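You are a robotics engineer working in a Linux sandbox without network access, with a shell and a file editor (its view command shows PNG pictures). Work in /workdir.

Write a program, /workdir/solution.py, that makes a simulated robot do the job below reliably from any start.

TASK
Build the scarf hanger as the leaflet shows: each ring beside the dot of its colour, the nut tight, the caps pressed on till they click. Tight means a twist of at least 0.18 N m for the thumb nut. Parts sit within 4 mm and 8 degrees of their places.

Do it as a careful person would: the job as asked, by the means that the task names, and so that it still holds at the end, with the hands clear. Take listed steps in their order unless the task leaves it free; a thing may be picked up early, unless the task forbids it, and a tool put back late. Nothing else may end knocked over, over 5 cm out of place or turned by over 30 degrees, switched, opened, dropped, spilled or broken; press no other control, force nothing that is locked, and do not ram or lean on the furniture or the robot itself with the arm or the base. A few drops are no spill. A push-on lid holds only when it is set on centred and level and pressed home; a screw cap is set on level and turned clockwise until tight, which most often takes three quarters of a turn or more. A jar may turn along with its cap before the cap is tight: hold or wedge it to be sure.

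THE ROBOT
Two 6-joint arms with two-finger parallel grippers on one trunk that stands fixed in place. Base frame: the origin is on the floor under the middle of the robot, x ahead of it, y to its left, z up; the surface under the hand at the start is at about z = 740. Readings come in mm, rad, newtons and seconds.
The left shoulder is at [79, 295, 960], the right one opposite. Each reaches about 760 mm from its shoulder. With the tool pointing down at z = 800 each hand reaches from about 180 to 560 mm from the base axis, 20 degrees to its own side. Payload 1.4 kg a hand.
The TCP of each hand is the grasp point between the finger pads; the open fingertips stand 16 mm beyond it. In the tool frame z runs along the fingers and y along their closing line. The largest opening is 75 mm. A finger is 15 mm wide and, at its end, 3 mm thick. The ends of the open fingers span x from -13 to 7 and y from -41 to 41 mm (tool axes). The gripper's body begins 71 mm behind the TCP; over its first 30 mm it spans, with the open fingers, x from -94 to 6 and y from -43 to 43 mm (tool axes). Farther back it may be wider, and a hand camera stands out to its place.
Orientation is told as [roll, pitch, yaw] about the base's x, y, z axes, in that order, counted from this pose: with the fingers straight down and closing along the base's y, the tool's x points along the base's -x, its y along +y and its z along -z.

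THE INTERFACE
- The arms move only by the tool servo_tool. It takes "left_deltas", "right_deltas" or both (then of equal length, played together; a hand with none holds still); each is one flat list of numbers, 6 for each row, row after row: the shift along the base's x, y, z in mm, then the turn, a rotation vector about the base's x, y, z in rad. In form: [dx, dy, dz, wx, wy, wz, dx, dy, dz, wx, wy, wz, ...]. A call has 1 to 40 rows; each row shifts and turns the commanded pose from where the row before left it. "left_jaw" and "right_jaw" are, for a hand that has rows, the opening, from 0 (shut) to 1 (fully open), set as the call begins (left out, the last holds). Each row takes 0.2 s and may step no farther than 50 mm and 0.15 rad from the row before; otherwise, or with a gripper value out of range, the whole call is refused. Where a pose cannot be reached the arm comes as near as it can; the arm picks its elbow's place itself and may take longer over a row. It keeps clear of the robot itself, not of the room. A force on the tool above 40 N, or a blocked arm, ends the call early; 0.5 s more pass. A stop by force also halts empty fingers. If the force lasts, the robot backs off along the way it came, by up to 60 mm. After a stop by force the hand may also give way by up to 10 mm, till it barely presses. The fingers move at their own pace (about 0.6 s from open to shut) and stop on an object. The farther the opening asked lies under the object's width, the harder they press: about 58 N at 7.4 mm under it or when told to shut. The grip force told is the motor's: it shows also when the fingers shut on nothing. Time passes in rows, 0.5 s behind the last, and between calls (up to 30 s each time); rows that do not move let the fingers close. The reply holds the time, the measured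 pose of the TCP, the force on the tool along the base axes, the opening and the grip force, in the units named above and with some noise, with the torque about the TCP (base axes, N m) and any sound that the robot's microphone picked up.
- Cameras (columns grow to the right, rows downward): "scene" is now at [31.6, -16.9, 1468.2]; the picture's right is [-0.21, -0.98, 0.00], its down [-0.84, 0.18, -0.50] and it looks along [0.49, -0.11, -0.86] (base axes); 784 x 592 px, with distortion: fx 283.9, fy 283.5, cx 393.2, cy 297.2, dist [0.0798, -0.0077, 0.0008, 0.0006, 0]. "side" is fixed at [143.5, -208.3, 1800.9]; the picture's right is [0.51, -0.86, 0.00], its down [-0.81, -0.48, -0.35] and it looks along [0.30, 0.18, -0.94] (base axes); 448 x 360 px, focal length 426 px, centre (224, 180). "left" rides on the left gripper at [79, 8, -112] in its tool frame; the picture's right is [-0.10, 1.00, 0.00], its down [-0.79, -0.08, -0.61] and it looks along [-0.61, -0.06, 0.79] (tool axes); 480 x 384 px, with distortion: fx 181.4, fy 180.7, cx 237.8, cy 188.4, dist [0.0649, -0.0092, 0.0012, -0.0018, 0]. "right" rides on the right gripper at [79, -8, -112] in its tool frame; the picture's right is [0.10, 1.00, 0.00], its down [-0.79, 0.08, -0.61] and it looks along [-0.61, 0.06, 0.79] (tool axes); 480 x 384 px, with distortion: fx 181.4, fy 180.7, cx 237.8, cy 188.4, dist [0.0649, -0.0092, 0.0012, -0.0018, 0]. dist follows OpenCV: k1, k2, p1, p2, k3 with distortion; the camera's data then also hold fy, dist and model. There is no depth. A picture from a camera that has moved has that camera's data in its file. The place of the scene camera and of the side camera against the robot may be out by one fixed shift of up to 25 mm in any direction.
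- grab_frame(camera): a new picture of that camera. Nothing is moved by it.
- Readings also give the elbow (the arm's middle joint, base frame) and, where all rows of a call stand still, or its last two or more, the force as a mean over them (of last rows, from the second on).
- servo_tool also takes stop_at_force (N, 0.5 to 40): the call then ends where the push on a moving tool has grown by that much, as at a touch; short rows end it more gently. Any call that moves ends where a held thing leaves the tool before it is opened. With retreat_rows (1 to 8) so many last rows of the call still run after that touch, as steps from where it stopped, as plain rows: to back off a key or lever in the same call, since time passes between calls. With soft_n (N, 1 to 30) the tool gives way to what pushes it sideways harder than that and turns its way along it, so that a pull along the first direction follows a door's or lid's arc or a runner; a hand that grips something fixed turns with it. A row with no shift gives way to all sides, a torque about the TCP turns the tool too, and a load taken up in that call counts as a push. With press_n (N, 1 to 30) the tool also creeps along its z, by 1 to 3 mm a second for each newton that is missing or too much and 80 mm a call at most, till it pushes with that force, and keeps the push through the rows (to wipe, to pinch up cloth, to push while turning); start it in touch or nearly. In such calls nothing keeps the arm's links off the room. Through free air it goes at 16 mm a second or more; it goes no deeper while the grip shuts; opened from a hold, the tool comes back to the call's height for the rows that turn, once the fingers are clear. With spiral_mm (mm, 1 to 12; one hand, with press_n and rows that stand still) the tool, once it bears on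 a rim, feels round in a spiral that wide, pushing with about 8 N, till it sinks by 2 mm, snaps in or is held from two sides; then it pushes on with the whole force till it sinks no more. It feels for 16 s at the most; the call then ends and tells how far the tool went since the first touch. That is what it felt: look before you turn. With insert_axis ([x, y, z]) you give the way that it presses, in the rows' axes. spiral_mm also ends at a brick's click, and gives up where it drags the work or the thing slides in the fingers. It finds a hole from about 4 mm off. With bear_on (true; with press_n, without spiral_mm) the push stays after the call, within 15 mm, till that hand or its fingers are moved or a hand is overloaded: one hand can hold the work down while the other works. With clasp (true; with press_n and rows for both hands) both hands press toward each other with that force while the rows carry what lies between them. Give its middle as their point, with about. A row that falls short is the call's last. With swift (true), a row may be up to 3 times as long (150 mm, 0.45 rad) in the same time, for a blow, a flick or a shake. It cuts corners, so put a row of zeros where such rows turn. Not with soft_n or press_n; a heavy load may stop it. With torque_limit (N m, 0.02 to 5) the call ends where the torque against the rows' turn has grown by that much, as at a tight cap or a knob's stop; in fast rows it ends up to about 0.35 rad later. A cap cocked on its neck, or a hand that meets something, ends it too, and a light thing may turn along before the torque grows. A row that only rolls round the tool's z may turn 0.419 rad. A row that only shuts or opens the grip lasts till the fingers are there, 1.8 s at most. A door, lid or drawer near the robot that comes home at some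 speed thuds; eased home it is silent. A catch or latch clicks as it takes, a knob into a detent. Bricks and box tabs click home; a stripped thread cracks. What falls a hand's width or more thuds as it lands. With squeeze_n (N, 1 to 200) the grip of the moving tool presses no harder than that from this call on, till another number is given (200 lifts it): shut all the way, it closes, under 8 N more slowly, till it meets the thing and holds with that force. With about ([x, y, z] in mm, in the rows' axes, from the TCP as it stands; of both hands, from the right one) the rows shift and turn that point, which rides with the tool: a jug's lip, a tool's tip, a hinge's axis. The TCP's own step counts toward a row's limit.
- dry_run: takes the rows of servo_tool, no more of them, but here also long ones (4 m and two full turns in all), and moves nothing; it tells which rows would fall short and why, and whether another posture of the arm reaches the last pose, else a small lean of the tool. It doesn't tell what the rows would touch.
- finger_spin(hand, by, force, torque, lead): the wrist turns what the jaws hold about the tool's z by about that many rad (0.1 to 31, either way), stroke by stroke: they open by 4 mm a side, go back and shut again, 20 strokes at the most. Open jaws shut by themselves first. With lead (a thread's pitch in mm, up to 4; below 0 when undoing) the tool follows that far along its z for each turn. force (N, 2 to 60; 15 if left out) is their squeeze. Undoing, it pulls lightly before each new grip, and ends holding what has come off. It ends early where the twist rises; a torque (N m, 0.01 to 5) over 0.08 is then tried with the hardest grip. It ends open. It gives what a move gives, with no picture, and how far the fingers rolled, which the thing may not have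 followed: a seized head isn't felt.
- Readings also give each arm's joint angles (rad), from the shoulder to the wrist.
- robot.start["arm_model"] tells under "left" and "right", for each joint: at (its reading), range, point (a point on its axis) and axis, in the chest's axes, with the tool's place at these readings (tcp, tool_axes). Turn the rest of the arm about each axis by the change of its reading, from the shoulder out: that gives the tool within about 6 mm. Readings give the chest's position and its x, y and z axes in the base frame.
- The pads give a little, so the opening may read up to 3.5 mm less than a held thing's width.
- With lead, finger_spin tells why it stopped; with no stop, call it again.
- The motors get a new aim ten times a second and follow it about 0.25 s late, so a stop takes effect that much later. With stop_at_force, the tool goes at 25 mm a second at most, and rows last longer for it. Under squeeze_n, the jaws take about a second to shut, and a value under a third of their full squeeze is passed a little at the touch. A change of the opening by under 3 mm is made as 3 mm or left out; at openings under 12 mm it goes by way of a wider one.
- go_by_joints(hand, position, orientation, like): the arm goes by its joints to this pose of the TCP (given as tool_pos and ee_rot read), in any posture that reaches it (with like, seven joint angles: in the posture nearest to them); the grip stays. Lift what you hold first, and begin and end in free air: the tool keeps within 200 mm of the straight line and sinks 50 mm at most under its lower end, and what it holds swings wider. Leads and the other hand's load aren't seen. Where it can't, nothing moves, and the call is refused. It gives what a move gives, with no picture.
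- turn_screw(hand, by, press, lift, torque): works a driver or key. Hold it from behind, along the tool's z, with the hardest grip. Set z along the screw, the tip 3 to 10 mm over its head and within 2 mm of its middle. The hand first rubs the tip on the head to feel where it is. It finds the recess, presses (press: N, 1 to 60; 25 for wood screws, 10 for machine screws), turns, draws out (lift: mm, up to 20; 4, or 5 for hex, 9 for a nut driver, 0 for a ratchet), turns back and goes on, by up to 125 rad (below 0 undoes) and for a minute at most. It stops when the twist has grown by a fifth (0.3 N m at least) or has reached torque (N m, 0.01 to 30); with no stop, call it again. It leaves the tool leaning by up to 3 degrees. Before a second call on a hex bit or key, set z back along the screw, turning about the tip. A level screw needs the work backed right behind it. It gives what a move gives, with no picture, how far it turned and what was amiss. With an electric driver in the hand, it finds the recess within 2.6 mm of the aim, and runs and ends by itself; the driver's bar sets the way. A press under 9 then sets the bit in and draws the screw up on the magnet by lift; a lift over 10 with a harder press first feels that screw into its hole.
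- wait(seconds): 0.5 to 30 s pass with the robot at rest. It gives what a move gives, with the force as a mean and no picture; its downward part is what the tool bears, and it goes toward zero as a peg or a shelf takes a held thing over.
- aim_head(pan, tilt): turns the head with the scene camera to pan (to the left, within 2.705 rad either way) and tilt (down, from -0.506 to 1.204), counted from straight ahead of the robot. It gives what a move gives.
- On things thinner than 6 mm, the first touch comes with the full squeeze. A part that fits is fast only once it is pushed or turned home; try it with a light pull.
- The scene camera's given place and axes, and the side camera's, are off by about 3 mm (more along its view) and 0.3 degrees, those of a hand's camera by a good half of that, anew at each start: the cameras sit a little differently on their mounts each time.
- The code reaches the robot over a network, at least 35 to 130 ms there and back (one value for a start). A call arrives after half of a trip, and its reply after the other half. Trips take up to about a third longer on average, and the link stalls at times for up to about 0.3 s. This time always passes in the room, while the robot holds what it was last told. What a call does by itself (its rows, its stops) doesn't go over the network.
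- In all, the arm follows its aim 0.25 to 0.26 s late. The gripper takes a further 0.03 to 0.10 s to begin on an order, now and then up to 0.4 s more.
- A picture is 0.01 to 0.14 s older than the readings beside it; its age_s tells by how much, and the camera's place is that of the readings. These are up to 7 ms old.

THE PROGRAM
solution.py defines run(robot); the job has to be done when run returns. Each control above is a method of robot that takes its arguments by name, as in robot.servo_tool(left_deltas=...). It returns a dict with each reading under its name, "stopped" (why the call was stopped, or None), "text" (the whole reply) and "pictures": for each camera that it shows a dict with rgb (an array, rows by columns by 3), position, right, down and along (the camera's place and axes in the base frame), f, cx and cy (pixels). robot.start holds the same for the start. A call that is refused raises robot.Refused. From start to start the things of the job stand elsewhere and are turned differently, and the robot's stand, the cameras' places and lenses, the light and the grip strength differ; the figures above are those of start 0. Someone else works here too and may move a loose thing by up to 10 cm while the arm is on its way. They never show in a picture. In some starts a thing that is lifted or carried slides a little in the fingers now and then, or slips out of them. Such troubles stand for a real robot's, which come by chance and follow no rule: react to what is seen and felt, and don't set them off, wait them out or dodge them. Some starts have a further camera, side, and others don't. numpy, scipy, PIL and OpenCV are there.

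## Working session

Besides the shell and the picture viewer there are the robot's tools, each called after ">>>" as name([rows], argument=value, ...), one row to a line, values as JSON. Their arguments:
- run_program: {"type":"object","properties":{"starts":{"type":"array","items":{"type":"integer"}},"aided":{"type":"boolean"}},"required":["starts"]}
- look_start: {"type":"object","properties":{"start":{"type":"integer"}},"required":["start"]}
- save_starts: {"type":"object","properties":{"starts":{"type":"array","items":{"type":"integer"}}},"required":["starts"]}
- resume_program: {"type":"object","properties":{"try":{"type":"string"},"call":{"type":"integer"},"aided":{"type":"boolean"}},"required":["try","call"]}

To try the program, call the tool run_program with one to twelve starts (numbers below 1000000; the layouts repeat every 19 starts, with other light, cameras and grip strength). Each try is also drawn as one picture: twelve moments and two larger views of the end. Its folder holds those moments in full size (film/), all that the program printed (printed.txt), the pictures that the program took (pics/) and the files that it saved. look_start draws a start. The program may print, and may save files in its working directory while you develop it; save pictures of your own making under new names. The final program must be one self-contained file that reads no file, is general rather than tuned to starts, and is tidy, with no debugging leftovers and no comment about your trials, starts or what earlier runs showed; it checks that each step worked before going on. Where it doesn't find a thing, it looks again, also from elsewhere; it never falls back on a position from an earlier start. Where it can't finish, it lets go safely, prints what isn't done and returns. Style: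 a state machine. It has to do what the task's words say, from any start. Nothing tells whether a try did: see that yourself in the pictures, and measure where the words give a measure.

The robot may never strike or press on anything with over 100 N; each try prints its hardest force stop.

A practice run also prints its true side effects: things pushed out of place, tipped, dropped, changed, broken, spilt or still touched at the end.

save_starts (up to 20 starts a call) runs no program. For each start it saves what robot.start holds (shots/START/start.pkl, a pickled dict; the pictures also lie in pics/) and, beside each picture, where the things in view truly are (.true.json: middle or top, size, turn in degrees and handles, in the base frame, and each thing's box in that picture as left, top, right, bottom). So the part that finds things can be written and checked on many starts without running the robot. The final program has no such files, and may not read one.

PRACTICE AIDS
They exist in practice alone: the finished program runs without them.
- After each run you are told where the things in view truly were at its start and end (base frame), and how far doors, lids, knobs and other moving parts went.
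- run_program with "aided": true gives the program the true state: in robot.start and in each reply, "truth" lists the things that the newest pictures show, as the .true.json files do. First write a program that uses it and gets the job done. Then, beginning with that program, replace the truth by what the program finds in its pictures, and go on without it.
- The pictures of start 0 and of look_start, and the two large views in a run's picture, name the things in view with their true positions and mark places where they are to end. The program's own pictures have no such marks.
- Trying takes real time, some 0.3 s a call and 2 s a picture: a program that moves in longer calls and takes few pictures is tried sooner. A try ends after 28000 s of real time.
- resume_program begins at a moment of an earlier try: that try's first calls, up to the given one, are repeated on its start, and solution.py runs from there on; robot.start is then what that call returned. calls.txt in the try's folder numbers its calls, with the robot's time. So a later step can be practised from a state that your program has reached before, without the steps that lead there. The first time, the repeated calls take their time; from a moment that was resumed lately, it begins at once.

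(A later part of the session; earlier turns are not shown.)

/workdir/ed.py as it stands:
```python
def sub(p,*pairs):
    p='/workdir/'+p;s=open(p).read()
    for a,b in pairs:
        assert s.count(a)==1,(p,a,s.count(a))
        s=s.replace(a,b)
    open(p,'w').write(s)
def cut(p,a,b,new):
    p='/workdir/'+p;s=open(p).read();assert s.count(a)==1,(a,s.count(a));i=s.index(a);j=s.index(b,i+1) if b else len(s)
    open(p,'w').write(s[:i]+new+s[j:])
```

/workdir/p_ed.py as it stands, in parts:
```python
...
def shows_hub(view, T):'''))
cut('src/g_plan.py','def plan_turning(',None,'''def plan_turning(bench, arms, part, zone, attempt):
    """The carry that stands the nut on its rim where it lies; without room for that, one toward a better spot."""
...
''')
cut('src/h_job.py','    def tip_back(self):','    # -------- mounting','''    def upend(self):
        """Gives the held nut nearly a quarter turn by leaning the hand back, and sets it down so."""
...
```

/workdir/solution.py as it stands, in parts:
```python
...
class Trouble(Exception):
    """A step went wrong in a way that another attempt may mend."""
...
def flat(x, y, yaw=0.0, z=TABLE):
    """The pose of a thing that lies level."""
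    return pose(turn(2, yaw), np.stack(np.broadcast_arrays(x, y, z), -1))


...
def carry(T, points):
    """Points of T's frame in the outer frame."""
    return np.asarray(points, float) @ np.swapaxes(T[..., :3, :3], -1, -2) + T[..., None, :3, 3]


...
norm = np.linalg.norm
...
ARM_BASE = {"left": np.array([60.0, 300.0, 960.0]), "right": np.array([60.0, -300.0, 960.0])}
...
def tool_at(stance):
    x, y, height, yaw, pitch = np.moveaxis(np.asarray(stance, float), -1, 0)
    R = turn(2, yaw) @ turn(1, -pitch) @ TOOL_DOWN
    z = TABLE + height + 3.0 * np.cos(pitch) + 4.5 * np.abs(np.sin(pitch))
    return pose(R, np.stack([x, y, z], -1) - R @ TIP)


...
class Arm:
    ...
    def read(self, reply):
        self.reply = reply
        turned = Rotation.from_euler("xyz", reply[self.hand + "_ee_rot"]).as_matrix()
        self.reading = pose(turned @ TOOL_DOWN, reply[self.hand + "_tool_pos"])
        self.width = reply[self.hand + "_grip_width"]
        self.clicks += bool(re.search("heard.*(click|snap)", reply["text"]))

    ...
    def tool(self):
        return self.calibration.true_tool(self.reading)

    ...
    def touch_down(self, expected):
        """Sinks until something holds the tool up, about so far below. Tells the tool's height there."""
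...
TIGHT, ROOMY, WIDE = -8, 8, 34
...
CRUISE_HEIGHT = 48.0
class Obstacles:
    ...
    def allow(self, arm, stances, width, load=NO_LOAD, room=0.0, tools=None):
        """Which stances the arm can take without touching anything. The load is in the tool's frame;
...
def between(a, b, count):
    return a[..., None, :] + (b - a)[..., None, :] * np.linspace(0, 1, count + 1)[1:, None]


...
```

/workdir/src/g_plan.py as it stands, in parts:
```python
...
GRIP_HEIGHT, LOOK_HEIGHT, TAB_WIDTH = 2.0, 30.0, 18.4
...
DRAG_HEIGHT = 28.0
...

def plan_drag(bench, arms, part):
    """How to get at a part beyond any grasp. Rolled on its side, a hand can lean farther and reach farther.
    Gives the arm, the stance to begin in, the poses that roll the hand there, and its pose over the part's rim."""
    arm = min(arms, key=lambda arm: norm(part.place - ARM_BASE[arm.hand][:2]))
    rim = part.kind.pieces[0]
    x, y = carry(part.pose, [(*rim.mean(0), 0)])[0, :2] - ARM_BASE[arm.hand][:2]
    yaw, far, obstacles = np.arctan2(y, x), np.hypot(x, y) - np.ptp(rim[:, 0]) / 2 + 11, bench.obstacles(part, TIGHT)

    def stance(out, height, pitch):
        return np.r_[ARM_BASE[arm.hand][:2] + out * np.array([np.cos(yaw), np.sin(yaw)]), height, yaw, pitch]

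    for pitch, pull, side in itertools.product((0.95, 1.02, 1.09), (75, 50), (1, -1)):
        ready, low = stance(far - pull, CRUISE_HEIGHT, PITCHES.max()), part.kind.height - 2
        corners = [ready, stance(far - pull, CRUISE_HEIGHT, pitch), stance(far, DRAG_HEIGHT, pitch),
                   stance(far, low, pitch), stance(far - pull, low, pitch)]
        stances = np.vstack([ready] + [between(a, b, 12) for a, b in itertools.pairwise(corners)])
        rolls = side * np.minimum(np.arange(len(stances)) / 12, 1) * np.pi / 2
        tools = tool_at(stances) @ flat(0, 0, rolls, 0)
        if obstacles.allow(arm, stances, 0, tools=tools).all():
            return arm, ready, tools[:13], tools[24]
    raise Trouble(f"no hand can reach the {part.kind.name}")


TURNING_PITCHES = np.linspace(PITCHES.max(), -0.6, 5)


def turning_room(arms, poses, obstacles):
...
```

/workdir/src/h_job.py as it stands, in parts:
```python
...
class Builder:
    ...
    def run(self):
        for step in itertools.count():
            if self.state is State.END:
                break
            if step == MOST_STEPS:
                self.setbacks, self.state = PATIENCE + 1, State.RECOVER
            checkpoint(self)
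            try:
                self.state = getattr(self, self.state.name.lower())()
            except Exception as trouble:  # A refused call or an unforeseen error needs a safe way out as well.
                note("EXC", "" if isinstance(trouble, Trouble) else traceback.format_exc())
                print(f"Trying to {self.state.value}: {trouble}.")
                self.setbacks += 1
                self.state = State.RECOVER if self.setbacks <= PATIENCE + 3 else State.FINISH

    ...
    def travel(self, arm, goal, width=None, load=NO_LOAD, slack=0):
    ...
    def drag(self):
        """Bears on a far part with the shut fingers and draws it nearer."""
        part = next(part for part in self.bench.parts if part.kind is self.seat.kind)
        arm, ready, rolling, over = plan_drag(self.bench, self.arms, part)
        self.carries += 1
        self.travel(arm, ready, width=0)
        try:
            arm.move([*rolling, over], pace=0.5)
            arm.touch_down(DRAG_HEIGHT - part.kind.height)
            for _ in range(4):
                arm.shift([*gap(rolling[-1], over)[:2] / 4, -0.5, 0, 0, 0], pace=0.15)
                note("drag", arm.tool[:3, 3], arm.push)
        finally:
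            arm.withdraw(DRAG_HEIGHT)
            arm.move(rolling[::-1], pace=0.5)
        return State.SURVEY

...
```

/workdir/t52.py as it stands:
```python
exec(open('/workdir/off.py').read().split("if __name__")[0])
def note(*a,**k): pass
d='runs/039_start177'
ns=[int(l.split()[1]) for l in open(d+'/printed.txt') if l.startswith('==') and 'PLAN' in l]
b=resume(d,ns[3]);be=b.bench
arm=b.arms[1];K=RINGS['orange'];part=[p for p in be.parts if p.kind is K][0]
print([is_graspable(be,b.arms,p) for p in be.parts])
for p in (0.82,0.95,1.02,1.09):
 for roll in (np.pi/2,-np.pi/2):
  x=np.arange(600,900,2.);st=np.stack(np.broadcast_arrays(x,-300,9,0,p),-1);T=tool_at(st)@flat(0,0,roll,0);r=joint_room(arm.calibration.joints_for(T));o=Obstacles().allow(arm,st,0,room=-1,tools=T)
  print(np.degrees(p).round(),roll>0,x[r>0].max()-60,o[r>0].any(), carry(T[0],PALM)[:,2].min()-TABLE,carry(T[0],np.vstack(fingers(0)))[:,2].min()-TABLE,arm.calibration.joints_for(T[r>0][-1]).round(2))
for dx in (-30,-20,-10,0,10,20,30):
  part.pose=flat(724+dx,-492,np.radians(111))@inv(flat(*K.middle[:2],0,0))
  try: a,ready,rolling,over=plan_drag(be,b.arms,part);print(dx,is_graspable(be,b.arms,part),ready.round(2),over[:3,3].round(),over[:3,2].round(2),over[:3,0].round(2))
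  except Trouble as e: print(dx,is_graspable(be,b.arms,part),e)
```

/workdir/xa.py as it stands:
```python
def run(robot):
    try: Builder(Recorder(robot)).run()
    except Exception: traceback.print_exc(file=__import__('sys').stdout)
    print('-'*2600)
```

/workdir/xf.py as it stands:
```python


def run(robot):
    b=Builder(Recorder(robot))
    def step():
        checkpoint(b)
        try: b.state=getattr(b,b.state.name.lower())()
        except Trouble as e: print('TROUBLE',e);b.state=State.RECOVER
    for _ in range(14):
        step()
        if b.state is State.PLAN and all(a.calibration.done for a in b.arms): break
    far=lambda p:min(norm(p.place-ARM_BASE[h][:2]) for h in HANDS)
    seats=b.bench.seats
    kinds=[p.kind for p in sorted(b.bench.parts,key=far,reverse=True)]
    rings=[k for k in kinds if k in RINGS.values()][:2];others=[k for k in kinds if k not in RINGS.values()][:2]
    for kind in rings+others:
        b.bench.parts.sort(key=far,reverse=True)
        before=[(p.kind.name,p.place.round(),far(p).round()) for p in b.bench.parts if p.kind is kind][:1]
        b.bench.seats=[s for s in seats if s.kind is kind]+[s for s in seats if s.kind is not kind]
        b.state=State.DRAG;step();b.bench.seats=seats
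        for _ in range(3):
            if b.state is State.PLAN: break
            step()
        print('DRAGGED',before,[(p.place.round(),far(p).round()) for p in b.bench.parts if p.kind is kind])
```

>>> run_program(starts=[6,18,12], aided=true)

```text
start 6: the program ran to its end; ended at 278 s after 92 calls; force stops 0; side effects: none; picture: runs/044_start6/film.png
truly, at the start (base frame, mm): hanger bar middle [542.0, -105.0, 755.0], turned -90.0 degrees; hanger ring middle [622.0, -582.0, 746.0], turned -96.0 degrees; hanger ring middle [718.0, -441.0, 746.0], turned 103.0 degrees; hanger ring middle [478.0, -392.0, 746.0], turned -78.0 degrees; hanger ring middle [572.0, -480.0, 746.0], turned 179.0 degrees; hanger ring middle [594.0, -365.0, 746.0], turned -107.0 degrees; hanger hook middle [604.0, 340.0, 746.0], turned 143.0 degrees; clamp disc middle [445.0, 234.0, 744.0], turned 39.0 degrees; thumb nut middle [611.0, 175.0, 746.0], turned 134.0 degrees; ring cap middle [461.0, 70.0, 747.0], turned 106.0 degrees; ring cap middle [622.0, 78.0, 747.0], turned 49.0 degrees; ring cap middle [437.0, 132.0, 747.0], turned -70.0 degrees; ring cap middle [533.0, 234.0, 747.0], turned 33.0 degrees; ring cap middle [505.0, 325.0, 747.0], turned -58.0 degrees; red tape gun middle [324.0, 484.0, 769.0], turned 10.0 degrees; brown carton right wall middle [290.0, 710.0, 744.0], turned to 2.0 degrees (shut 90.0, open 0.0)
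truly, at the end (base frame, mm): hanger bar middle [541.0, -105.0, 755.0], turned -90.0 degrees; hanger ring middle [609.0, -575.0, 746.0], turned -97.0 degrees; hanger ring middle [716.0, -441.0, 746.0], turned 105.0 degrees; hanger ring middle [478.0, -392.0, 746.0], turned -78.0 degrees; hanger ring middle [572.0, -480.0, 746.0], turned 179.0 degrees; hanger ring middle [594.0, -365.0, 746.0], turned -107.0 degrees; hanger hook middle [604.0, 340.0, 746.0], turned 143.0 degrees; clamp disc middle [445.0, 234.0, 744.0], turned 39.0 degrees; thumb nut middle [611.0, 175.0, 746.0], turned 134.0 degrees; ring cap middle [461.0, 70.0, 747.0], turned 106.0 degrees; ring cap middle [615.0, 81.0, 747.0], turned 49.0 degrees; ring cap middle [437.0, 132.0, 747.0], turned -70.0 degrees; ring cap middle [533.0, 234.0, 747.0], turned 33.0 degrees; ring cap middle [505.0, 325.0, 747.0], turned -58.0 degrees; red tape gun middle [324.0, 484.0, 769.0], turned 10.0 degrees; perfume roller middle [230.0, -725.0, 774.0], turned -90.0 degrees
truly, parts that move: brown carton right wall turns from 90 (shut) to 0 (open) degrees: 2 at the start, 2 to 2 on the way, 2 at the end; brown carton right bottom flap turns from 90 (shut) to 0 (open) degrees: -0 at the start, -0 to -0 on the way, -0 at the end
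0.07] 128 0.85
calib [0.68 0.71] 97 0.92
calib [0.68 0.84 0.76] 139 0.83
calib [0.61 1.79 0.94 2.47] 141 0.77
calib [0.59 1.73 1.08 2.51 0.98] 98 0.91
calib [2.59 1.61 1.94 5.27 2.93 4.66] 198 0.90
== 23 PLAN 62s real 42
== 23 CALIBRATE 62s real 42
calib [0.07] 202 0.90
calib [1.19 1.44] 180 0.87
calib [2.31 3.61 2.69] 198 0.86
calib [2.46 3.8  3.23 1.16] 256 0.93
calib [2.64 4.08 3.17 1.09 1.01] 181 0.95
calib [2.81 5.13 2.98 1.25 2.26 4.26] 135 0.89
calib [2.94 4.7  3.09 1.57 1.92 5.01 2.4 ] 242 0.84
== 39 DRAG 107s real 69
drag [ 679.31 -421.04  750.91] -1.20
drag [ 661.63 -418.33  752.16] -3.30
drag [ 643.21 -415.93  751.61] -0.50
drag [ 625.21 -412.16  751.93] 0.70
== 50 SURVEY 142s real 84
survey n192/0.67 p[ 543.84 -103.13  739.9 ] r[  0.25  -0.02 -90.19] sw-0.15 ['ho', 'cl', 'th', 'pi', 'or', 'gr', 'bl', 'pu', 'ca', 'ca', 'ca', 'ca', 'ca']
DRAGGED [('orange ring', array([ 715., -436.]), np.float64(669.0))] [(array([ 709., -437.]), np.float64(664.0))]
== 52 DRAG 149s real 90
drag [ 570.63 -557.68  763.22] -0.40
drag [ 548.7  -546.11  754.05] -0.40
drag [ 532.43 -537.97  754.5 ] -0.50
drag [ 515.69 -529.55  755.11] -1.00
== 62 SURVEY 181s real 104
survey n186/0.65 p[ 543.81 -103.12  739.96] r[  0.25   0.   -90.18] sw-0.14 ['ho', 'cl', 'th', 'pi', 'or', 'gr', 'bl', 'pu', 'ca', 'ca', 'ca', 'ca', 'ca']
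DRAGGED [('pink ring', array([ 620., -579.]), np.float64(625.0))] [(array([ 605., -570.]), np.float64(608.0))]
== 64 DRAG 188s real 109
drag [604.25  87.34 761.9 ] -1.00
drag [582.19  96.29 752.28] -1.00
drag [564.06 102.61 753.24] -0.80
drag [547.97 109.49 754.47] -2.80
== 76 SURVEY 225s real 127
survey n183/0.64 p[ 543.46 -102.88  739.97] r[  0.29   0.03 -90.  ] sw-0.14 ['ho', 'cl', 'th', 'pi', 'or', 'gr', 'bl', 'pu', 'ca', 'ca', 'ca', 'ca', 'ca']
DRAGGED [('cap', array([624.,  79.]), np.float64(606.0))] [(array([440., 134.]), np.float64(415.0)), (array([508., 326.]), np.float64(449.0)), (array([537., 236.]), np.float64(481.0)), (array([464.,  72.]), np.float64(464.0)), (array([617.,  82.]), np.float64(599.0))]
== 78 DRAG 234s real 133
drag [586.73 182.66 759.44] -0.40
drag [564.43 187.67 753.7 ] -0.40
drag [545.38 191.43 751.32] -0.80
drag [526.67 195.27 751.88] -0.70
== 90 SURVEY 270s real 149
survey n179/0.62 p[ 543.41 -102.92  740.02] r[  0.22   0.04 -89.99] sw-0.14 ['ho', 'cl', 'th', 'pi', 'or', 'gr', 'bl', 'pu', 'ca', 'ca', 'ca', 'ca', 'ca']
DRAGGED [('thumb nut', array([614., 176.]), np.float64(568.0))] [(array([614., 176.]), np.float64(567.0))]

start 18: the program ran to its end; ended at 235 s after 79 calls; force stops 0; side effects: none; picture: runs/044_start18/film.png
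truly, at the start (base frame, mm): hanger bar middle [495.0, -172.0, 755.0], turned 116.0 degrees; hanger ring middle [672.0, -556.0, 746.0], turned -78.0 degrees; hanger ring middle [644.0, -458.0, 746.0], turned -5.0 degrees; hanger ring middle [423.0, -436.0, 746.0], turned 160.0 degrees; hanger ring middle [416.0, -542.0, 746.0], turned 111.0 degrees; hanger ring middle [547.0, -454.0, 746.0], turned -86.0 degrees; hanger hook middle [565.0, 233.0, 746.0], turned 37.0 degrees; clamp disc middle [690.0, 244.0, 744.0], turned 6.0 degrees; thumb nut middle [546.0, 125.0, 746.0], turned 20.0 degrees; ring cap middle [406.0, 131.0, 747.0], turned -138.0 degrees; ring cap middle [467.0, 124.0, 747.0], turned 127.0 degrees; ring cap middle [468.0, 231.0, 747.0], turned -57.0 degrees; ring cap middle [444.0, 182.0, 747.0], turned 25.0 degrees; ring cap middle [409.0, 277.0, 747.0], turned -42.0 degrees; red tape gun middle [274.0, 434.0, 769.0], turned 10.0 degrees; brown carton right wall middle [240.0, 660.0, 744.0], turned to 2.0 degrees (shut 90.0, open 0.0)
truly, at the end (base frame, mm): hanger bar middle [495.0, -172.0, 755.0], turned 116.0 degrees; hanger ring middle [661.0, -551.0, 746.0], turned -79.0 degrees; hanger ring middle [644.0, -458.0, 746.0], turned -5.0 degrees; hanger ring middle [423.0, -436.0, 746.0], turned 160.0 degrees; hanger ring middle [416.0, -542.0, 746.0], turned 111.0 degrees; hanger ring middle [547.0, -454.0, 746.0], turned -86.0 degrees; hanger hook middle [565.0, 233.0, 746.0], turned 37.0 degrees; clamp disc middle [639.0, 283.0, 744.0], turned 12.0 degrees; thumb nut middle [546.0, 125.0, 746.0], turned 20.0 degrees; ring cap middle [406.0, 131.0, 747.0], turned -138.0 degrees; ring cap middle [466.0, 124.0, 747.0], turned 127.0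 degrees; ring cap middle [468.0, 231.0, 747.0], turned -57.0 degrees; ring cap middle [444.0, 182.0, 747.0], turned 25.0 degrees; ring cap middle [409.0, 277.0, 747.0], turned -42.0 degrees; red tape gun middle [274.0, 434.0, 769.0], turned 10.0 degrees; brown carton right wall middle [240.0, 660.0, 744.0], turned to 2.0 degrees (shut 90.0, open 0.0)
truly, parts that move: brown carton right wall turns from 90 (shut) to 0 (open) degrees: 2 at the start, 2 to 2 on the way, 2 at the end
506.54 -158.65  739.47] r[ -0.21  -0.31 116.07] sw-0.05 ['ho', 'cl', 'th', 'pi', 'or', 'gr', 'bl', 'pu', 'ca', 'ca', 'ca', 'ca', 'ca']
== 5 PLAN 6s real 10
== 5 CALIBRATE 6s real 10
calib [0.14] 149 0.67
calib [1.29 1.16] 173 0.82
calib [1.34 1.56 1.43] 180 0.91
calib [1.52 1.78 1.87 2.7 ] 237 0.84
calib [1.73 2.33 2.06 3.22 3.68] 141 0.88
calib [1.69 2.77 2.06 3.19 3.41 1.67] 144 0.87
calib [1.8  2.44 1.88 3.23 3.57 1.48 2.48] 110 0.96
== 22 PLAN 59s real 41
== 22 CALIBRATE 59s real 41
calib [0.22] 168 0.80
calib [0.75 0.84] 186 0.86
calib [1.02 0.8  0.82] 142 0.89
calib [1.32 1.34 1.24 2.38] 125 0.80
calib [1.67 1.14 1.71 2.25 3.01] 117 0.91
calib [1.61 1.49 1.86 2.5  3.43 2.22] 239 0.83
calib [2.76 1.51 1.66 2.45 3.78 2.52 3.45] 171 0.85
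== 39 DRAG 107s real 69
drag [ 632.37 -524.12  760.72] -0.30
drag [ 609.71 -514.83  753.87] -0.40
drag [ 593.09 -509.17  752.08] -0.70
drag [ 575.41 -501.65  751.89] -0.10
== 50 SURVEY 141s real 85
survey n214/0.74 p[ 506.41 -158.61  739.65] r[ -0.25  -0.32 116.08] sw-0.06 ['ho', 'cl', 'th', 'pi', 'or', 'gr', 'bl', 'pu', 'ca', 'ca', 'ca', 'ca', 'ca']
DRAGGED [('pink ring', array([ 683., -539.]), np.float64(668.0))] [(array([ 672., -533.]), np.float64(655.0))]
== 52 DRAG 148s real 90
TROUBLE no hand can reach the orange ring
== 52 RECOVER 148s real 90
== 52 SURVEY 148s real 90
survey n213/0.74 p[ 506.47 -158.55  739.59] r[ -0.28  -0.31 116.07] sw-0.06 ['ho', 'cl', 'th', 'pi', 'or', 'gr', 'bl', 'pu', 'ca', 'ca', 'ca', 'ca', 'ca']
DRAGGED [('orange ring', array([ 654., -443.]), np.float64(611.0))] [(array([ 654., -442.]), np.float64(611.0))]
== 53 DRAG 148s real 92
drag [664.49 262.48 750.83] -1.10
drag [644.43 264.26 750.08] 0.00
drag [625.58 264.36 749.16] 0.10
drag [606.51 264.74 749.43] -0.30
== 64 SURVEY 184s real 107
survey n211/0.73 p[ 506.37 -158.54  739.76] r[ -0.26  -0.33 116.1 ] sw-0.07 ['ho', 'cl', 'th', 'pi', 'or', 'gr', 'bl', 'pu', 'ca', 'ca', 'ca', 'ca', 'ca']
DRAGGED [('clamp disc', array([700., 258.]), np.float64(641.0))] [(array([648., 297.]), np.float64(588.0))]
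== 66 DRAG 192s real 112
drag [527.33 149.17 759.74] -0.60
drag [507.23 156.79 754.9 ] -0.40
drag [490.39 160.99 754.16] -0.70
drag [471.64 167.05 753.91] -0.10
== 77 SURVEY 227s real 129
survey n214/0.74 p[ 506.41 -158.65  739.78] r[ -0.25  -0.34 116.11] sw-0.05 ['ho', 'cl', 'th', 'pi', 'or', 'gr', 'bl', 'pu', 'ca', 'ca', 'ca', 'ca', 'ca']
DRAGGED [('thumb nut', array([556., 139.]), np.float64(521.0))] [(array([556., 139.]), np.float64(521.0))]

start 12: the program ran to its end; ended at 277 s after 90 calls; force stops 0; side effects: none; picture: runs/044_start12/film.png
truly, at the start (base frame, mm): hanger bar middle [482.0, -119.0, 755.0], turned 68.0 degrees; hanger ring middle [601.0, -517.0, 746.0], turned -74.0 degrees; hanger ring middle [679.0, -399.0, 746.0], turned -134.0 degrees; hanger ring middle [425.0, -388.0, 746.0], turned -58.0 degrees; hanger ring middle [485.0, -508.0, 746.0], turned 128.0 degrees; hanger ring middle [540.0, -391.0, 746.0], turned -70.0 degrees; hanger hook middle [545.0, 251.0, 746.0], turned 50.0 degrees; clamp disc middle [689.0, 201.0, 744.0], turned -164.0 degrees; thumb nut middle [583.0, 158.0, 746.0], turned -151.0 degrees; ring cap middle [424.0, 150.0, 747.0], turned 150.0 degrees; ring cap middle [476.0, 149.0, 747.0], turned -72.0 degrees; ring cap middle [447.0, 108.0, 747.0], turned 113.0 degrees; ring cap middle [519.0, 146.0, 747.0], turned -108.0 degrees; ring cap middle [395.0, 231.0, 747.0], turned -33.0 degrees; leaflet middle [674.0, -108.0, 888.0], turned -89.0 degrees; red tape gun middle [274.0, 484.0, 769.0], turned 10.0 degrees
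truly, at the end (base frame, mm): hanger bar middle [482.0, -119.0, 755.0], turned 68.0 degrees; hanger ring middle [566.0, -502.0, 746.0], turned -76.0 degrees; hanger ring middle [678.0, -399.0, 746.0], turned -134.0 degrees; hanger ring middle [425.0, -388.0, 746.0], turned -58.0 degrees; hanger ring middle [485.0, -508.0, 746.0], turned 128.0 degrees; hanger ring middle [537.0, -391.0, 746.0], turned -69.0 degrees; hanger hook middle [542.0, 253.0, 746.0], turned 49.0 degrees; clamp disc middle [687.0, 201.0, 744.0], turned -164.0 degrees; thumb nut middle [582.0, 158.0, 746.0], turned -151.0 degrees; ring cap middle [424.0, 150.0, 747.0], turned 150.0 degrees; ring cap middle [476.0, 149.0, 747.0], turned -72.0 degrees; ring cap middle [447.0, 108.0, 747.0], turned 113.0 degrees; ring cap middle [519.0, 146.0, 747.0], turned -108.0 degrees; ring cap middle [395.0, 231.0, 747.0], turned -33.0 degrees; red tape gun middle [274.0, 484.0, 769.0], turned 10.0 degrees; rolled undercap middle [260.0, -725.0, 775.0], turned -90.0 degrees
truly, parts that move: brown carton right bottom flap turns from 90 (shut) to 0 (open) degrees: -0 at the start, -0 to -0 on the way, -0 at the end; brown carton right wall turns from 90 (shut) to 0 (open) degrees: 2 at the start, 2 to 2 on the way, 2 at the end
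', 'th', 'pi', 'or', 'gr', 'bl', 'pu', 'ca', 'ca', 'ca', 'ca', 'ca']
== 5 PLAN 9s real 13
== 5 CALIBRATE 9s real 13
calib [0.11] 133 0.89
calib [1.14 1.67] 131 0.88
calib [1.77 1.24 1.6 ] 134 0.89
calib [3.26 1.76 2.6  4.16] 195 0.84
calib [4.2  1.95 2.75 3.62 4.07] 171 0.85
calib [4.54 3.62 4.1  3.67 4.19 3.53] 119 0.92
calib [4.31 3.84 4.69 4.19 4.44 2.37 3.54] 198 0.86
== 23 PLAN 65s real 45
== 23 CALIBRATE 65s real 45
calib [0.13] 157 0.79
calib [1.87 1.91] 191 0.81
calib [2.73 1.6  1.65] 226 0.79
calib [2.85 1.89 1.93 1.75] 180 0.89
calib [2.83 2.07 1.85 1.68 1.1 ] 148 0.85
calib [2.81 2.15 2.42 1.9  2.24 4.03] 189 0.90
calib [2.68 2.29 2.52 2.04 2.41 3.84 2.  ] 247 0.89
== 39 DRAG 112s real 73
drag [ 617.74 -383.53  762.39] 0.40
drag [ 600.62 -379.78  754.45] -2.10
drag [ 588.41 -378.84  753.33] -0.50
drag [ 576.88 -377.39  754.4 ] -0.90
== 49 SURVEY 143s real 87
survey n184/0.64 p[ 469.36 -120.76  739.98] r[-0.27  0.06 67.94] sw-0.09 ['ho', 'cl', 'th', 'pi', 'or', 'gr', 'bl', 'pu', 'ca', 'ca', 'ca', 'ca', 'ca']
DRAGGED [('orange ring', array([ 656., -377.]), np.float64(601.0))] [(array([ 661., -396.]), np.float64(609.0))]
== 51 DRAG 151s real 92
drag [ 548.96 -509.61  760.91] 0.50
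drag [ 538.49 -505.87  761.66] 0.50
drag [ 527.24 -500.84  762.31] 0.30
drag [ 516.89 -496.12  762.73] -0.10
== 62 SURVEY 184s real 108
survey n181/0.63 p[ 469.8  -120.52  739.41] r[-0.36  0.24 67.85] sw-0.09 ['ho', 'cl', 'th', 'pi', 'or', 'gr', 'bl', 'pu', 'ca', 'ca', 'ca', 'ca', 'ca']
DRAGGED [('pink ring', array([ 593., -520.]), np.float64(577.0))] [(array([ 558., -505.]), np.float64(539.0))]
== 64 DRAG 190s real 113
drag [637.08 205.35 751.2 ] -1.40
drag [618.87 206.71 749.82] 2.00
drag [601.5  210.32 750.33] -1.20
drag [583.45 212.85 750.96] -2.10
== 76 SURVEY 227s real 130
survey n182/0.63 p[ 469.28 -120.75  740.11] r[-0.28  0.09 67.93] sw-0.09 ['ho', 'cl', 'th', 'pi', 'or', 'gr', 'bl', 'pu', 'ca', 'ca', 'ca', 'ca', 'ca']
DRAGGED [('clamp disc', array([673., 198.]), np.float64(621.0))] [(array([671., 199.]), np.float64(620.0))]
== 78 DRAG 235s real 136
drag [535.8  163.78 758.83] -1.00
drag [517.87 168.38 757.33] -0.50
drag [500.56 174.15 756.77] -0.30
drag [482.37 180.42 755.92] -0.40
== 88 SURVEY 269s real 151
survey n181/0.63 p[ 469.37 -120.76  739.92] r[-0.28  0.01 67.98] sw-0.09 ['ho', 'cl', 'th', 'pi', 'or', 'gr', 'bl', 'pu', 'ca', 'ca', 'ca', 'ca', 'ca']
DRAGGED [('thumb nut', array([567., 155.]), np.float64(527.0))] [(array([567., 156.]), np.float64(527.0))]
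```

```bash
cd /workdir && python3 - <<'E'
from ed import *
s=open('src/g_plan.py').read()
a=s.index('def plan_drag');b=s.index('TURNING_PITCHES = np')
s=s[:a]+'''def plan_drag(bench, arms, part):
    """How to hook the shut fingers into the loop of a part beyond any grasp, or behind a round one. Rolled on
    its side, a hand reaches farther. Gives the arm, the stance to begin in, the poses that roll the hand
    there, and its pose over the place where it comes down."""
    arm = min(arms, key=lambda arm: norm(part.place - ARM_BASE[arm.hand][:2]))
    rim, obstacles = part.kind.pieces[0], bench.obstacles(part, TIGHT)
    x, y = carry(part.pose, [(*rim.mean(0), 0)])[0, :2] - ARM_BASE[arm.hand][:2]
    yaw, middle = np.arctan2(y, x), np.hypot(x, y)
    beyond = rim[:, 0].max() + np.array([24, 16, 8]) if part.kind.is_round else np.array([10, 0, -8])

    def stance(out, height, pitch):
        return np.r_[ARM_BASE[arm.hand][:2] + out * np.array([np.cos(yaw), np.sin(yaw)]), height, yaw, pitch]

    for far, pull, pitch, side in itertools.product(middle + beyond, (85, 60, 45), (0.8, 0.88, 0.96, 1.04), (1, -1)):
        ready = stance(far - pull, CRUISE_HEIGHT, 0.8)
        corners = [ready, stance(far - pull, CRUISE_HEIGHT, pitch), stance(far, DRAG_HEIGHT, pitch),
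                   stance(far, GRIP_HEIGHT, pitch), stance(far - pull, GRIP_HEIGHT, pitch)]
        stances = np.vstack([ready] + [between(a, b, 12) for a, b in itertools.pairwise(corners)])
        rolls = side * np.minimum(np.arange(len(stances)) / 12, 1) * np.pi / 2
        tools = tool_at(stances) @ flat(0, 0, rolls, 0)
        if obstacles.allow(arm, stances, 0, tools=tools).all():
            return arm, ready, tools[:13], tools[24]
    raise Trouble(f"no hand can reach the {part.kind.name}")


'''+s[b:]
open('src/g_plan.py','w').write(s)
sub('src/h_job.py',('''"""Bears on a far part with the shut fingers and draws it nearer."""
        part''','''part'''),
('''        self.carries += 1
        self.travel(arm, ready, width=0)''','''        self.setbacks += 1
        self.travel(arm, ready, width=0)'''),
('''            arm.touch_down(DRAG_HEIGHT - part.kind.height)
''','''            arm.touch_down(DRAG_HEIGHT - 3)
            note("drag0", arm.tool[:3, 3], arm.tool[:3, 2], arm.push)
'''),("[:2] / 4, -0.5, 0","[:2] / 4, -1, 0"))
E
python3 t52.py | tail -7; sed -i "s/b.state=State.DRAG;step()/b.state=State.DRAG;b.setbacks=0;step()/" xf.py; python3 build.py xa.py xf.py; echo "    print('-'*2600)" >> solution.py
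```

```text
-30 True [ 633.53 -466.64   48.     -0.28    0.8 ] [ 707. -488.  783.] [ 0.69 -0.2  -0.7 ] [ 0.28  0.96 -0.  ]
-20 False [ 643.45 -466.93   48.     -0.28    0.8 ] [ 717. -488.  783.] [ 0.69 -0.2  -0.7 ] [ 0.28  0.96 -0.  ]
-10 False [ 653.37 -467.22   48.     -0.27    0.8 ] [ 726. -488.  782.] [ 0.74 -0.21 -0.64] [ 0.27  0.96 -0.  ]
0 False [ 663.29 -467.5    48.     -0.27    0.8 ] [ 735. -487.  781.] [ 0.79 -0.22 -0.57] [ 0.27  0.96 -0.  ]
10 False [ 697.33 -474.37   48.     -0.27    0.8 ] [ 745. -487.  780.] [ 0.83 -0.23 -0.51] [-0.26 -0.96 -0.  ]
20 False [ 697.62 -471.94   48.     -0.26    0.8 ] [ 745. -485.  780.] [ 0.83 -0.22 -0.51] [-0.26 -0.97 -0.  ]
30 False [ 699.84 -470.09   48.     -0.26    0.8 ] [ 747. -483.  780.] [ 0.83 -0.22 -0.51] [-0.26 -0.97 -0.  ]
```

>>> run_program(starts=[6,18,12], aided=true)

```text
start 6: the program ran to its end; ended at 283 s after 93 calls; force stops 0; side effects: none; picture: runs/045_start6/film.png
truly, at the start (base frame, mm): hanger bar middle [542.0, -105.0, 755.0], turned -90.0 degrees; hanger ring middle [622.0, -582.0, 746.0], turned -96.0 degrees; hanger ring middle [718.0, -441.0, 746.0], turned 103.0 degrees; hanger ring middle [478.0, -392.0, 746.0], turned -78.0 degrees; hanger ring middle [572.0, -480.0, 746.0], turned 179.0 degrees; hanger ring middle [594.0, -365.0, 746.0], turned -107.0 degrees; hanger hook middle [604.0, 340.0, 746.0], turned 143.0 degrees; clamp disc middle [445.0, 234.0, 744.0], turned 39.0 degrees; thumb nut middle [611.0, 175.0, 746.0], turned 134.0 degrees; ring cap middle [461.0, 70.0, 747.0], turned 106.0 degrees; ring cap middle [622.0, 78.0, 747.0], turned 49.0 degrees; ring cap middle [437.0, 132.0, 747.0], turned -70.0 degrees; ring cap middle [533.0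, 234.0, 747.0], turned 33.0 degrees; ring cap middle [505.0, 325.0, 747.0], turned -58.0 degrees; red tape gun middle [324.0, 484.0, 769.0], turned 10.0 degrees; brown carton right wall middle [290.0, 710.0, 744.0], turned to 2.0 degrees (shut 90.0, open 0.0)
truly, at the end (base frame, mm): hanger bar middle [542.0, -105.0, 755.0], turned -90.0 degrees; hanger ring middle [560.0, -549.0, 746.0], turned -96.0 degrees; hanger ring middle [657.0, -429.0, 746.0], turned 103.0 degrees; hanger ring middle [478.0, -392.0, 746.0], turned -78.0 degrees; hanger ring middle [572.0, -480.0, 746.0], turned 179.0 degrees; hanger ring middle [594.0, -365.0, 746.0], turned -107.0 degrees; hanger hook middle [604.0, 340.0, 746.0], turned 143.0 degrees; clamp disc middle [445.0, 234.0, 744.0], turned 39.0 degrees; thumb nut middle [544.0, 190.0, 746.0], turned 137.0 degrees; ring cap middle [461.0, 70.0, 747.0], turned 106.0 degrees; ring cap middle [563.0, 103.0, 747.0], turned 44.0 degrees; ring cap middle [437.0, 132.0, 747.0], turned -70.0 degrees; ring cap middle [533.0, 234.0, 747.0], turned 33.0 degrees; ring cap middle [505.0, 325.0, 747.0], turned -58.0 degrees; red tape gun middle [324.0, 484.0, 769.0], turned 10.0 degrees; perfume roller middle [230.0, -725.0, 774.0], turned -90.0 degrees
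truly, parts that move: brown carton right wall turns from 90 (shut) to 0 (open) degrees: 2 at the start, 2 to 2 on the way, 2 at the end; brown carton right bottom flap turns from 90 (shut) to 0 (open) degrees: -0 at the start, -0 to -0 on the way, -0 at the end
------------------------------------------------------------------------------------------------------------------------------------------------------------------------------------------------------------------------------------------------------------------------------------------------------------------------------------------------------------------------------------------------------------------------------------------------------------------------------------------------------------------------------------------------------------------------------------------------------------------------------------------------------------------------------------------------------------------------------------------------------------------------------------------------------------------------------------------------------------------------------------------------------------------------------------------------------------------------------------------------------------------------------------------------------------------------------------------------------------------------------------------------------------------------------------------------------------------------------------------------------------------------------------------------------------------------------------------------------------------------------------------------------------------------------------------------------------------------------------------------------------------------------------------------------------------------------------------------------------------------------------------------------------------------------------------------------------------------------------------------------------------------------------------------------------------------------------------------------------------------------------------------------------------------------------------------------------------------------------------------------------------------------------------------------------------------------------------------------------------------------------------------------------------------------------------------------------------------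---------------------------------------------------------------------------------------------------------------------------------------------------------------------------------------------------------------------------------------------------------------------------------------------------------------------------------------------------------------------------

start 18: the program ran to its end; ended at 283 s after 94 calls; force stops 0; side effects: none; picture: runs/045_start18/film.png
truly, at the start (base frame, mm): hanger bar middle [495.0, -172.0, 755.0], turned 116.0 degrees; hanger ring middle [672.0, -556.0, 746.0], turned -78.0 degrees; hanger ring middle [644.0, -458.0, 746.0], turned -5.0 degrees; hanger ring middle [423.0, -436.0, 746.0], turned 160.0 degrees; hanger ring middle [416.0, -542.0, 746.0], turned 111.0 degrees; hanger ring middle [547.0, -454.0, 746.0], turned -86.0 degrees; hanger hook middle [565.0, 233.0, 746.0], turned 37.0 degrees; clamp disc middle [690.0, 244.0, 744.0], turned 6.0 degrees; thumb nut middle [546.0, 125.0, 746.0], turned 20.0 degrees; ring cap middle [406.0, 131.0, 747.0], turned -138.0 degrees; ring cap middle [467.0, 124.0, 747.0], turned 127.0 degrees; ring cap middle [468.0, 231.0, 747.0], turned -57.0 degrees; ring cap middle [444.0, 182.0, 747.0], turned 25.0 degrees; ring cap middle [409.0, 277.0, 747.0], turned -42.0 degrees; red tape gun middle [274.0, 434.0, 769.0], turned 10.0 degrees; brown carton right wall middle [240.0, 660.0, 744.0], turned to 2.0 degrees (shut 90.0, open 0.0)
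truly, at the end (base frame, mm): hanger bar middle [495.0, -172.0, 755.0], turned 116.0 degrees; hanger ring middle [614.0, -535.0, 746.0], turned -86.0 degrees; hanger ring middle [617.0, -452.0, 746.0], turned -12.0 degrees; hanger ring middle [423.0, -436.0, 746.0], turned 160.0 degrees; hanger ring middle [416.0, -542.0, 746.0], turned 111.0 degrees; hanger ring middle [544.0, -454.0, 746.0], turned -86.0 degrees; hanger hook middle [565.0, 233.0, 746.0], turned 37.0 degrees; clamp disc middle [627.0, 248.0, 744.0], turned 9.0 degrees; thumb nut middle [487.0, 145.0, 746.0], turned 19.0 degrees; ring cap middle [406.0, 131.0, 747.0], turned -138.0 degrees; ring cap middle [467.0, 124.0, 747.0], turned 127.0 degrees; ring cap middle [468.0, 231.0, 747.0], turned -57.0 degrees; ring cap middle [444.0, 182.0, 747.0], turned 25.0 degrees; ring cap middle [409.0, 277.0, 747.0], turned -42.0 degrees; red tape gun middle [274.0, 434.0, 769.0], turned 10.0 degrees; brown carton right wall middle [240.0, 660.0, 744.0], turned to 2.0 degrees (shut 90.0, open 0.0)
truly, parts that move: brown carton right wall turns from 90 (shut) to 0 (open) degrees: 2 at the start, 2 to 2 on the way, 2 at the end
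------------------------------------------------------------------------------------------------------------------------------------------------------------------------------------------------------------------------------------------------------------------------------------------------------------------------------------------------------------------------------------------------------------------------------------------------------------------------------------------------------------------------------------------------------------------------------------------------------------------------------------------------------------------------------------------------------------------------------------------------------------------------------------------------------------------------------------------------------------------------------------------------------------------------------------------------------------------------------------------------------------------------------------------------------------------------------------------------------------------------------------------------------------------------------------------------------------------------------------------------------------------------------------------------------------------------------------------------------------------------------------------------------------------------------------------------------------------------------------------------------------------------------------------------------------------------------------------------------------------------------------------------------------------------------------------------------------------------------------------------------------------------------------------------------------------------------------------------------------------------------------------------------------------------------------------------------------------------------------------------------------------------------------------------------------------------------------------------------------------------------------------------------------------------------------------------------------------------------------------------------------------------------------------------------------------------------------------------------------------------------------------------------------------------------------------------------------------------------------------------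---------------------------------------------------------------------------------------------------

start 12: the program ran to its end; ended at 290 s after 97 calls; force stops 0; side effects: none; picture: runs/045_start12/film.png
truly, at the start (base frame, mm): hanger bar middle [482.0, -119.0, 755.0], turned 68.0 degrees; hanger ring middle [601.0, -517.0, 746.0], turned -74.0 degrees; hanger ring middle [679.0, -399.0, 746.0], turned -134.0 degrees; hanger ring middle [425.0, -388.0, 746.0], turned -58.0 degrees; hanger ring middle [485.0, -508.0, 746.0], turned 128.0 degrees; hanger ring middle [540.0, -391.0, 746.0], turned -70.0 degrees; hanger hook middle [545.0, 251.0, 746.0], turned 50.0 degrees; clamp disc middle [689.0, 201.0, 744.0], turned -164.0 degrees; thumb nut middle [583.0, 158.0, 746.0], turned -151.0 degrees; ring cap middle [424.0, 150.0, 747.0], turned 150.0 degrees; ring cap middle [476.0, 149.0, 747.0], turned -72.0 degrees; ring cap middle [447.0, 108.0, 747.0], turned 113.0 degrees; ring cap middle [519.0, 146.0, 747.0], turned -108.0 degrees; ring cap middle [395.0, 231.0, 747.0], turned -33.0 degrees; leaflet middle [674.0, -108.0, 888.0], turned -89.0 degrees; red tape gun middle [274.0, 484.0, 769.0], turned 10.0 degrees
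truly, at the end (base frame, mm): hanger bar middle [482.0, -119.0, 755.0], turned 68.0 degrees; hanger ring middle [567.0, -504.0, 746.0], turned -79.0 degrees; hanger ring middle [632.0, -392.0, 746.0], turned -139.0 degrees; hanger ring middle [425.0, -388.0, 746.0], turned -58.0 degrees; hanger ring middle [485.0, -508.0, 746.0], turned 128.0 degrees; hanger ring middle [540.0, -391.0, 746.0], turned -70.0 degrees; hanger hook middle [545.0, 251.0, 746.0], turned 50.0 degrees; clamp disc middle [618.0, 211.0, 744.0], turned -167.0 degrees; thumb nut middle [512.0, 179.0, 746.0], turned -151.0 degrees; ring cap middle [424.0, 150.0, 747.0], turned 150.0 degrees; ring cap middle [476.0, 149.0, 747.0], turned -72.0 degrees; ring cap middle [447.0, 108.0, 747.0], turned 113.0 degrees; ring cap middle [519.0, 146.0, 747.0], turned -108.0 degrees; ring cap middle [395.0, 231.0, 747.0], turned -33.0 degrees; red tape gun middle [274.0, 484.0, 769.0], turned 10.0 degrees; rolled undercap middle [260.0, -725.0, 775.0], turned -90.0 degrees
truly, parts that move: brown carton right bottom flap turns from 90 (shut) to 0 (open) degrees: -0 at the start, -0 to -0 on the way, -0 at the end; brown carton right wall turns from 90 (shut) to 0 (open) degrees: 2 at the start, 2 to 2 on the way, 2 at the end
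------------------------------------------------------------------------------------------------------------------------------------------------------------------------------------------------------------------------------------------------------------------------------------------------------------------------------------------------------------------------------------------------------------------------------------------------------------------------------------------------------------------------------------------------------------------------------------------------------------------------------------------------------------------------------------------------------------------------------------------------------------------------------------------------------------------------------------------------------------------------------------------------------------------------------------------------------------------------------------------------------------------------------------------------------------------------------------------------------------------------------------------------------------------------------------------------------------------------------------------------------------------------------------------------------------------------------------------------------------------------------------------------------------------------------------------------------------------------------------------------------------------------------------------------------------------------------------------------------------------------------------------------------------------------------------------------------------------------------------------------------------------------------------------------------------------------------------------------------------------------------------------------------------------------------------------------------------------------------------------------------------------------------------------------------------------------------------------------------------------------------------------------------------------------------------------------------------------------------------------------------------------------------------------------------------------------------------------------------------------------------------------------------------------------------------------------------------------------------------------------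---------------------------------------------------------------------------------------------------
```

```bash
cd /workdir && grep -h -E "^(drag|DRAGGED|TROUBLE)|TEXT" runs/045*/printed.txt | sed 's/np.float64//g;s/array//g' | cut -c1-150
```

```text
drag0 [ 655.16 -388.57  751.92] [ 0.71 -0.11 -0.7 ] 1.35
drag [ 644.96 -387.98  752.65] 0.50
drag [ 631.71 -386.06  753.37] -0.10
drag [ 618.1  -384.84  754.49] 0.40
drag [ 604.89 -381.83  754.79] 1.00
DRAGGED [('orange ring', ([ 656., -377.]), (601.0))] [(([ 615., -393.]), (563.0))]
drag0 [ 582.89 -524.3   753.89] [ 0.66 -0.28 -0.7 ] 1.32
drag [ 573.8  -519.81  754.38] 0.10
drag [ 561.25 -514.79  754.89] 0.50
drag [ 548.83 -510.08  755.94] 0.60
drag [ 536.21 -504.98  756.83] 1.50
DRAGGED [('pink ring', ([ 593., -520.]), (577.0))] [(([ 559., -508.]), (541.0))]
drag0 [696.26 195.06 748.22] [ 0.81 -0.13 -0.57] 1.80
drag [678.59 197.77 750.33] -0.40
drag [661.07 200.16 751.47] 0.00
drag [640.84 202.97 752.59] 0.70
drag [622.28 206.16 753.23] 0.30
DRAGGED [('clamp disc', ([673., 198.]), (621.0))] [(([602., 207.]), (550.0))]
drag0 [595.5  147.69 751.26] [ 0.69 -0.2  -0.69] 1.83
drag [580.54 151.95 752.3 ] 0.80
drag [562.01 156.35 753.95] 1.10
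drag [543.88 162.13 755.63] 0.50
drag [524.67 167.52 756.09] 1.50
DRAGGED [('thumb nut', ([567., 155.]), (527.0))] [(([498., 176.]), (455.0))]
drag0 [ 673.34 -540.9   751.12] [ 0.67 -0.26 -0.69] 1.98
drag [ 658.81 -535.6   752.28] 0.00
drag [ 640.59 -527.26  753.31] 0.40
drag [ 622.93 -522.06  754.41] 0.60
drag [ 603.85 -515.01  755.12] 0.40
DRAGGED [('pink ring', ([ 683., -539.]), (668.0))] [(([ 625., -517.]), (605.0))]
drag0 [ 654.18 -453.64  751.12] [ 0.7  -0.18 -0.69] 1.23
drag [ 647.7  -453.56  751.82] 0.90
drag [ 639.59 -451.69  751.96] 0.80
drag [ 629.93 -449.39  752.61] 0.60
drag [ 619.28 -446.42  752.95] 1.00
DRAGGED [('orange ring', ([ 654., -442.]), (611.0))] [(([ 628., -436.]), (584.0))]
drag0 [724.34 257.3  756.72] [ 0.72 -0.04 -0.7 ] -0.23
drag [705.42 258.82 752.91] -1.30
drag [687.07 259.85 755.69] 0.00
drag [667.52 260.45 757.56] 0.50
drag [646.77 262.33 757.3 ] 0.10
DRAGGED [('clamp disc', ([700., 258.]), (641.0))] [(([637., 262.]), (578.0))]
drag0 [583.15 131.09 753.28] [ 0.68 -0.22 -0.7 ] 0.85
drag [567.83 136.06 753.01] 0.30
drag [549.62 141.56 754.78] -1.40
drag [531.73 146.04 756.09] 0.20
drag [512.2  152.5  756.74] 0.10
DRAGGED [('thumb nut', ([556., 139.]), (521.0))] [(([497., 158.]), (460.0))]
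drag0 [ 726.16 -432.18  755.8 ] [ 0.7  -0.14 -0.7 ] 1.16
drag [ 707.79 -428.65  753.38] -1.20
drag [ 689.01 -424.48  755.2 ] -0.30
drag [ 669.53 -421.12  757.31] 0.60
drag [ 650.21 -418.09  758.28] 0.40
DRAGGED [('orange ring', ([ 713., -438.]), (667.0))] [(([ 655., -425.]), (608.0))]
drag0 [ 607.38 -574.79  753.21] [ 0.64 -0.32 -0.7 ] 1.56
drag [ 593.55 -567.7   754.05] 1.30
drag [ 576.57 -559.46  755.88] -1.10
drag [ 558.13 -550.76  756.22] 1.40
drag [ 540.63 -541.87  756.72] 1.40
DRAGGED [('pink ring', ([ 618., -577.]), (623.0))] [(([ 559., -544.]), (555.0))]
drag0 [647.33  70.63 755.94] [ 0.67 -0.26 -0.7 ] 0.83
drag [630.05  77.87 752.43] -0.20
drag [611.56  84.19 754.41] -1.70
drag [592.52  91.93 754.83] 0.50
drag [574.37  99.07 755.41] -0.30
DRAGGED [('cap', ([625.,  79.]), (607.0))] [(([440., 134.]), (415.0)), (([508., 327.]), (449.0)), (([537., 236.]), (481.0)), (([565., 105.]), (542.0))
drag0 [642.81 169.79 750.34] [ 0.7  -0.16 -0.7 ] 1.71
drag [627.73 173.4  751.12] 0.00
drag [609.43 176.75 752.95] 0.30
drag [589.6  180.82 754.13] 0.40
drag [570.68 185.57 754.65] 0.70
DRAGGED [('thumb nut', ([614., 176.]), (568.0))] [(([547., 191.]), (499.0))]
```

```bash
cd /workdir && cp -r src bak/src_045 && python3 final.py && python3 -m py_compile solution.py && cp solution.py bak/final_046.py
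```

```text
unused explore
unused calibrate
unused drag
unused pick
unused upend
unused topple
unused inspect
unused tighten
unused recover
unused finish
attrs never read set()
2312 lines
```

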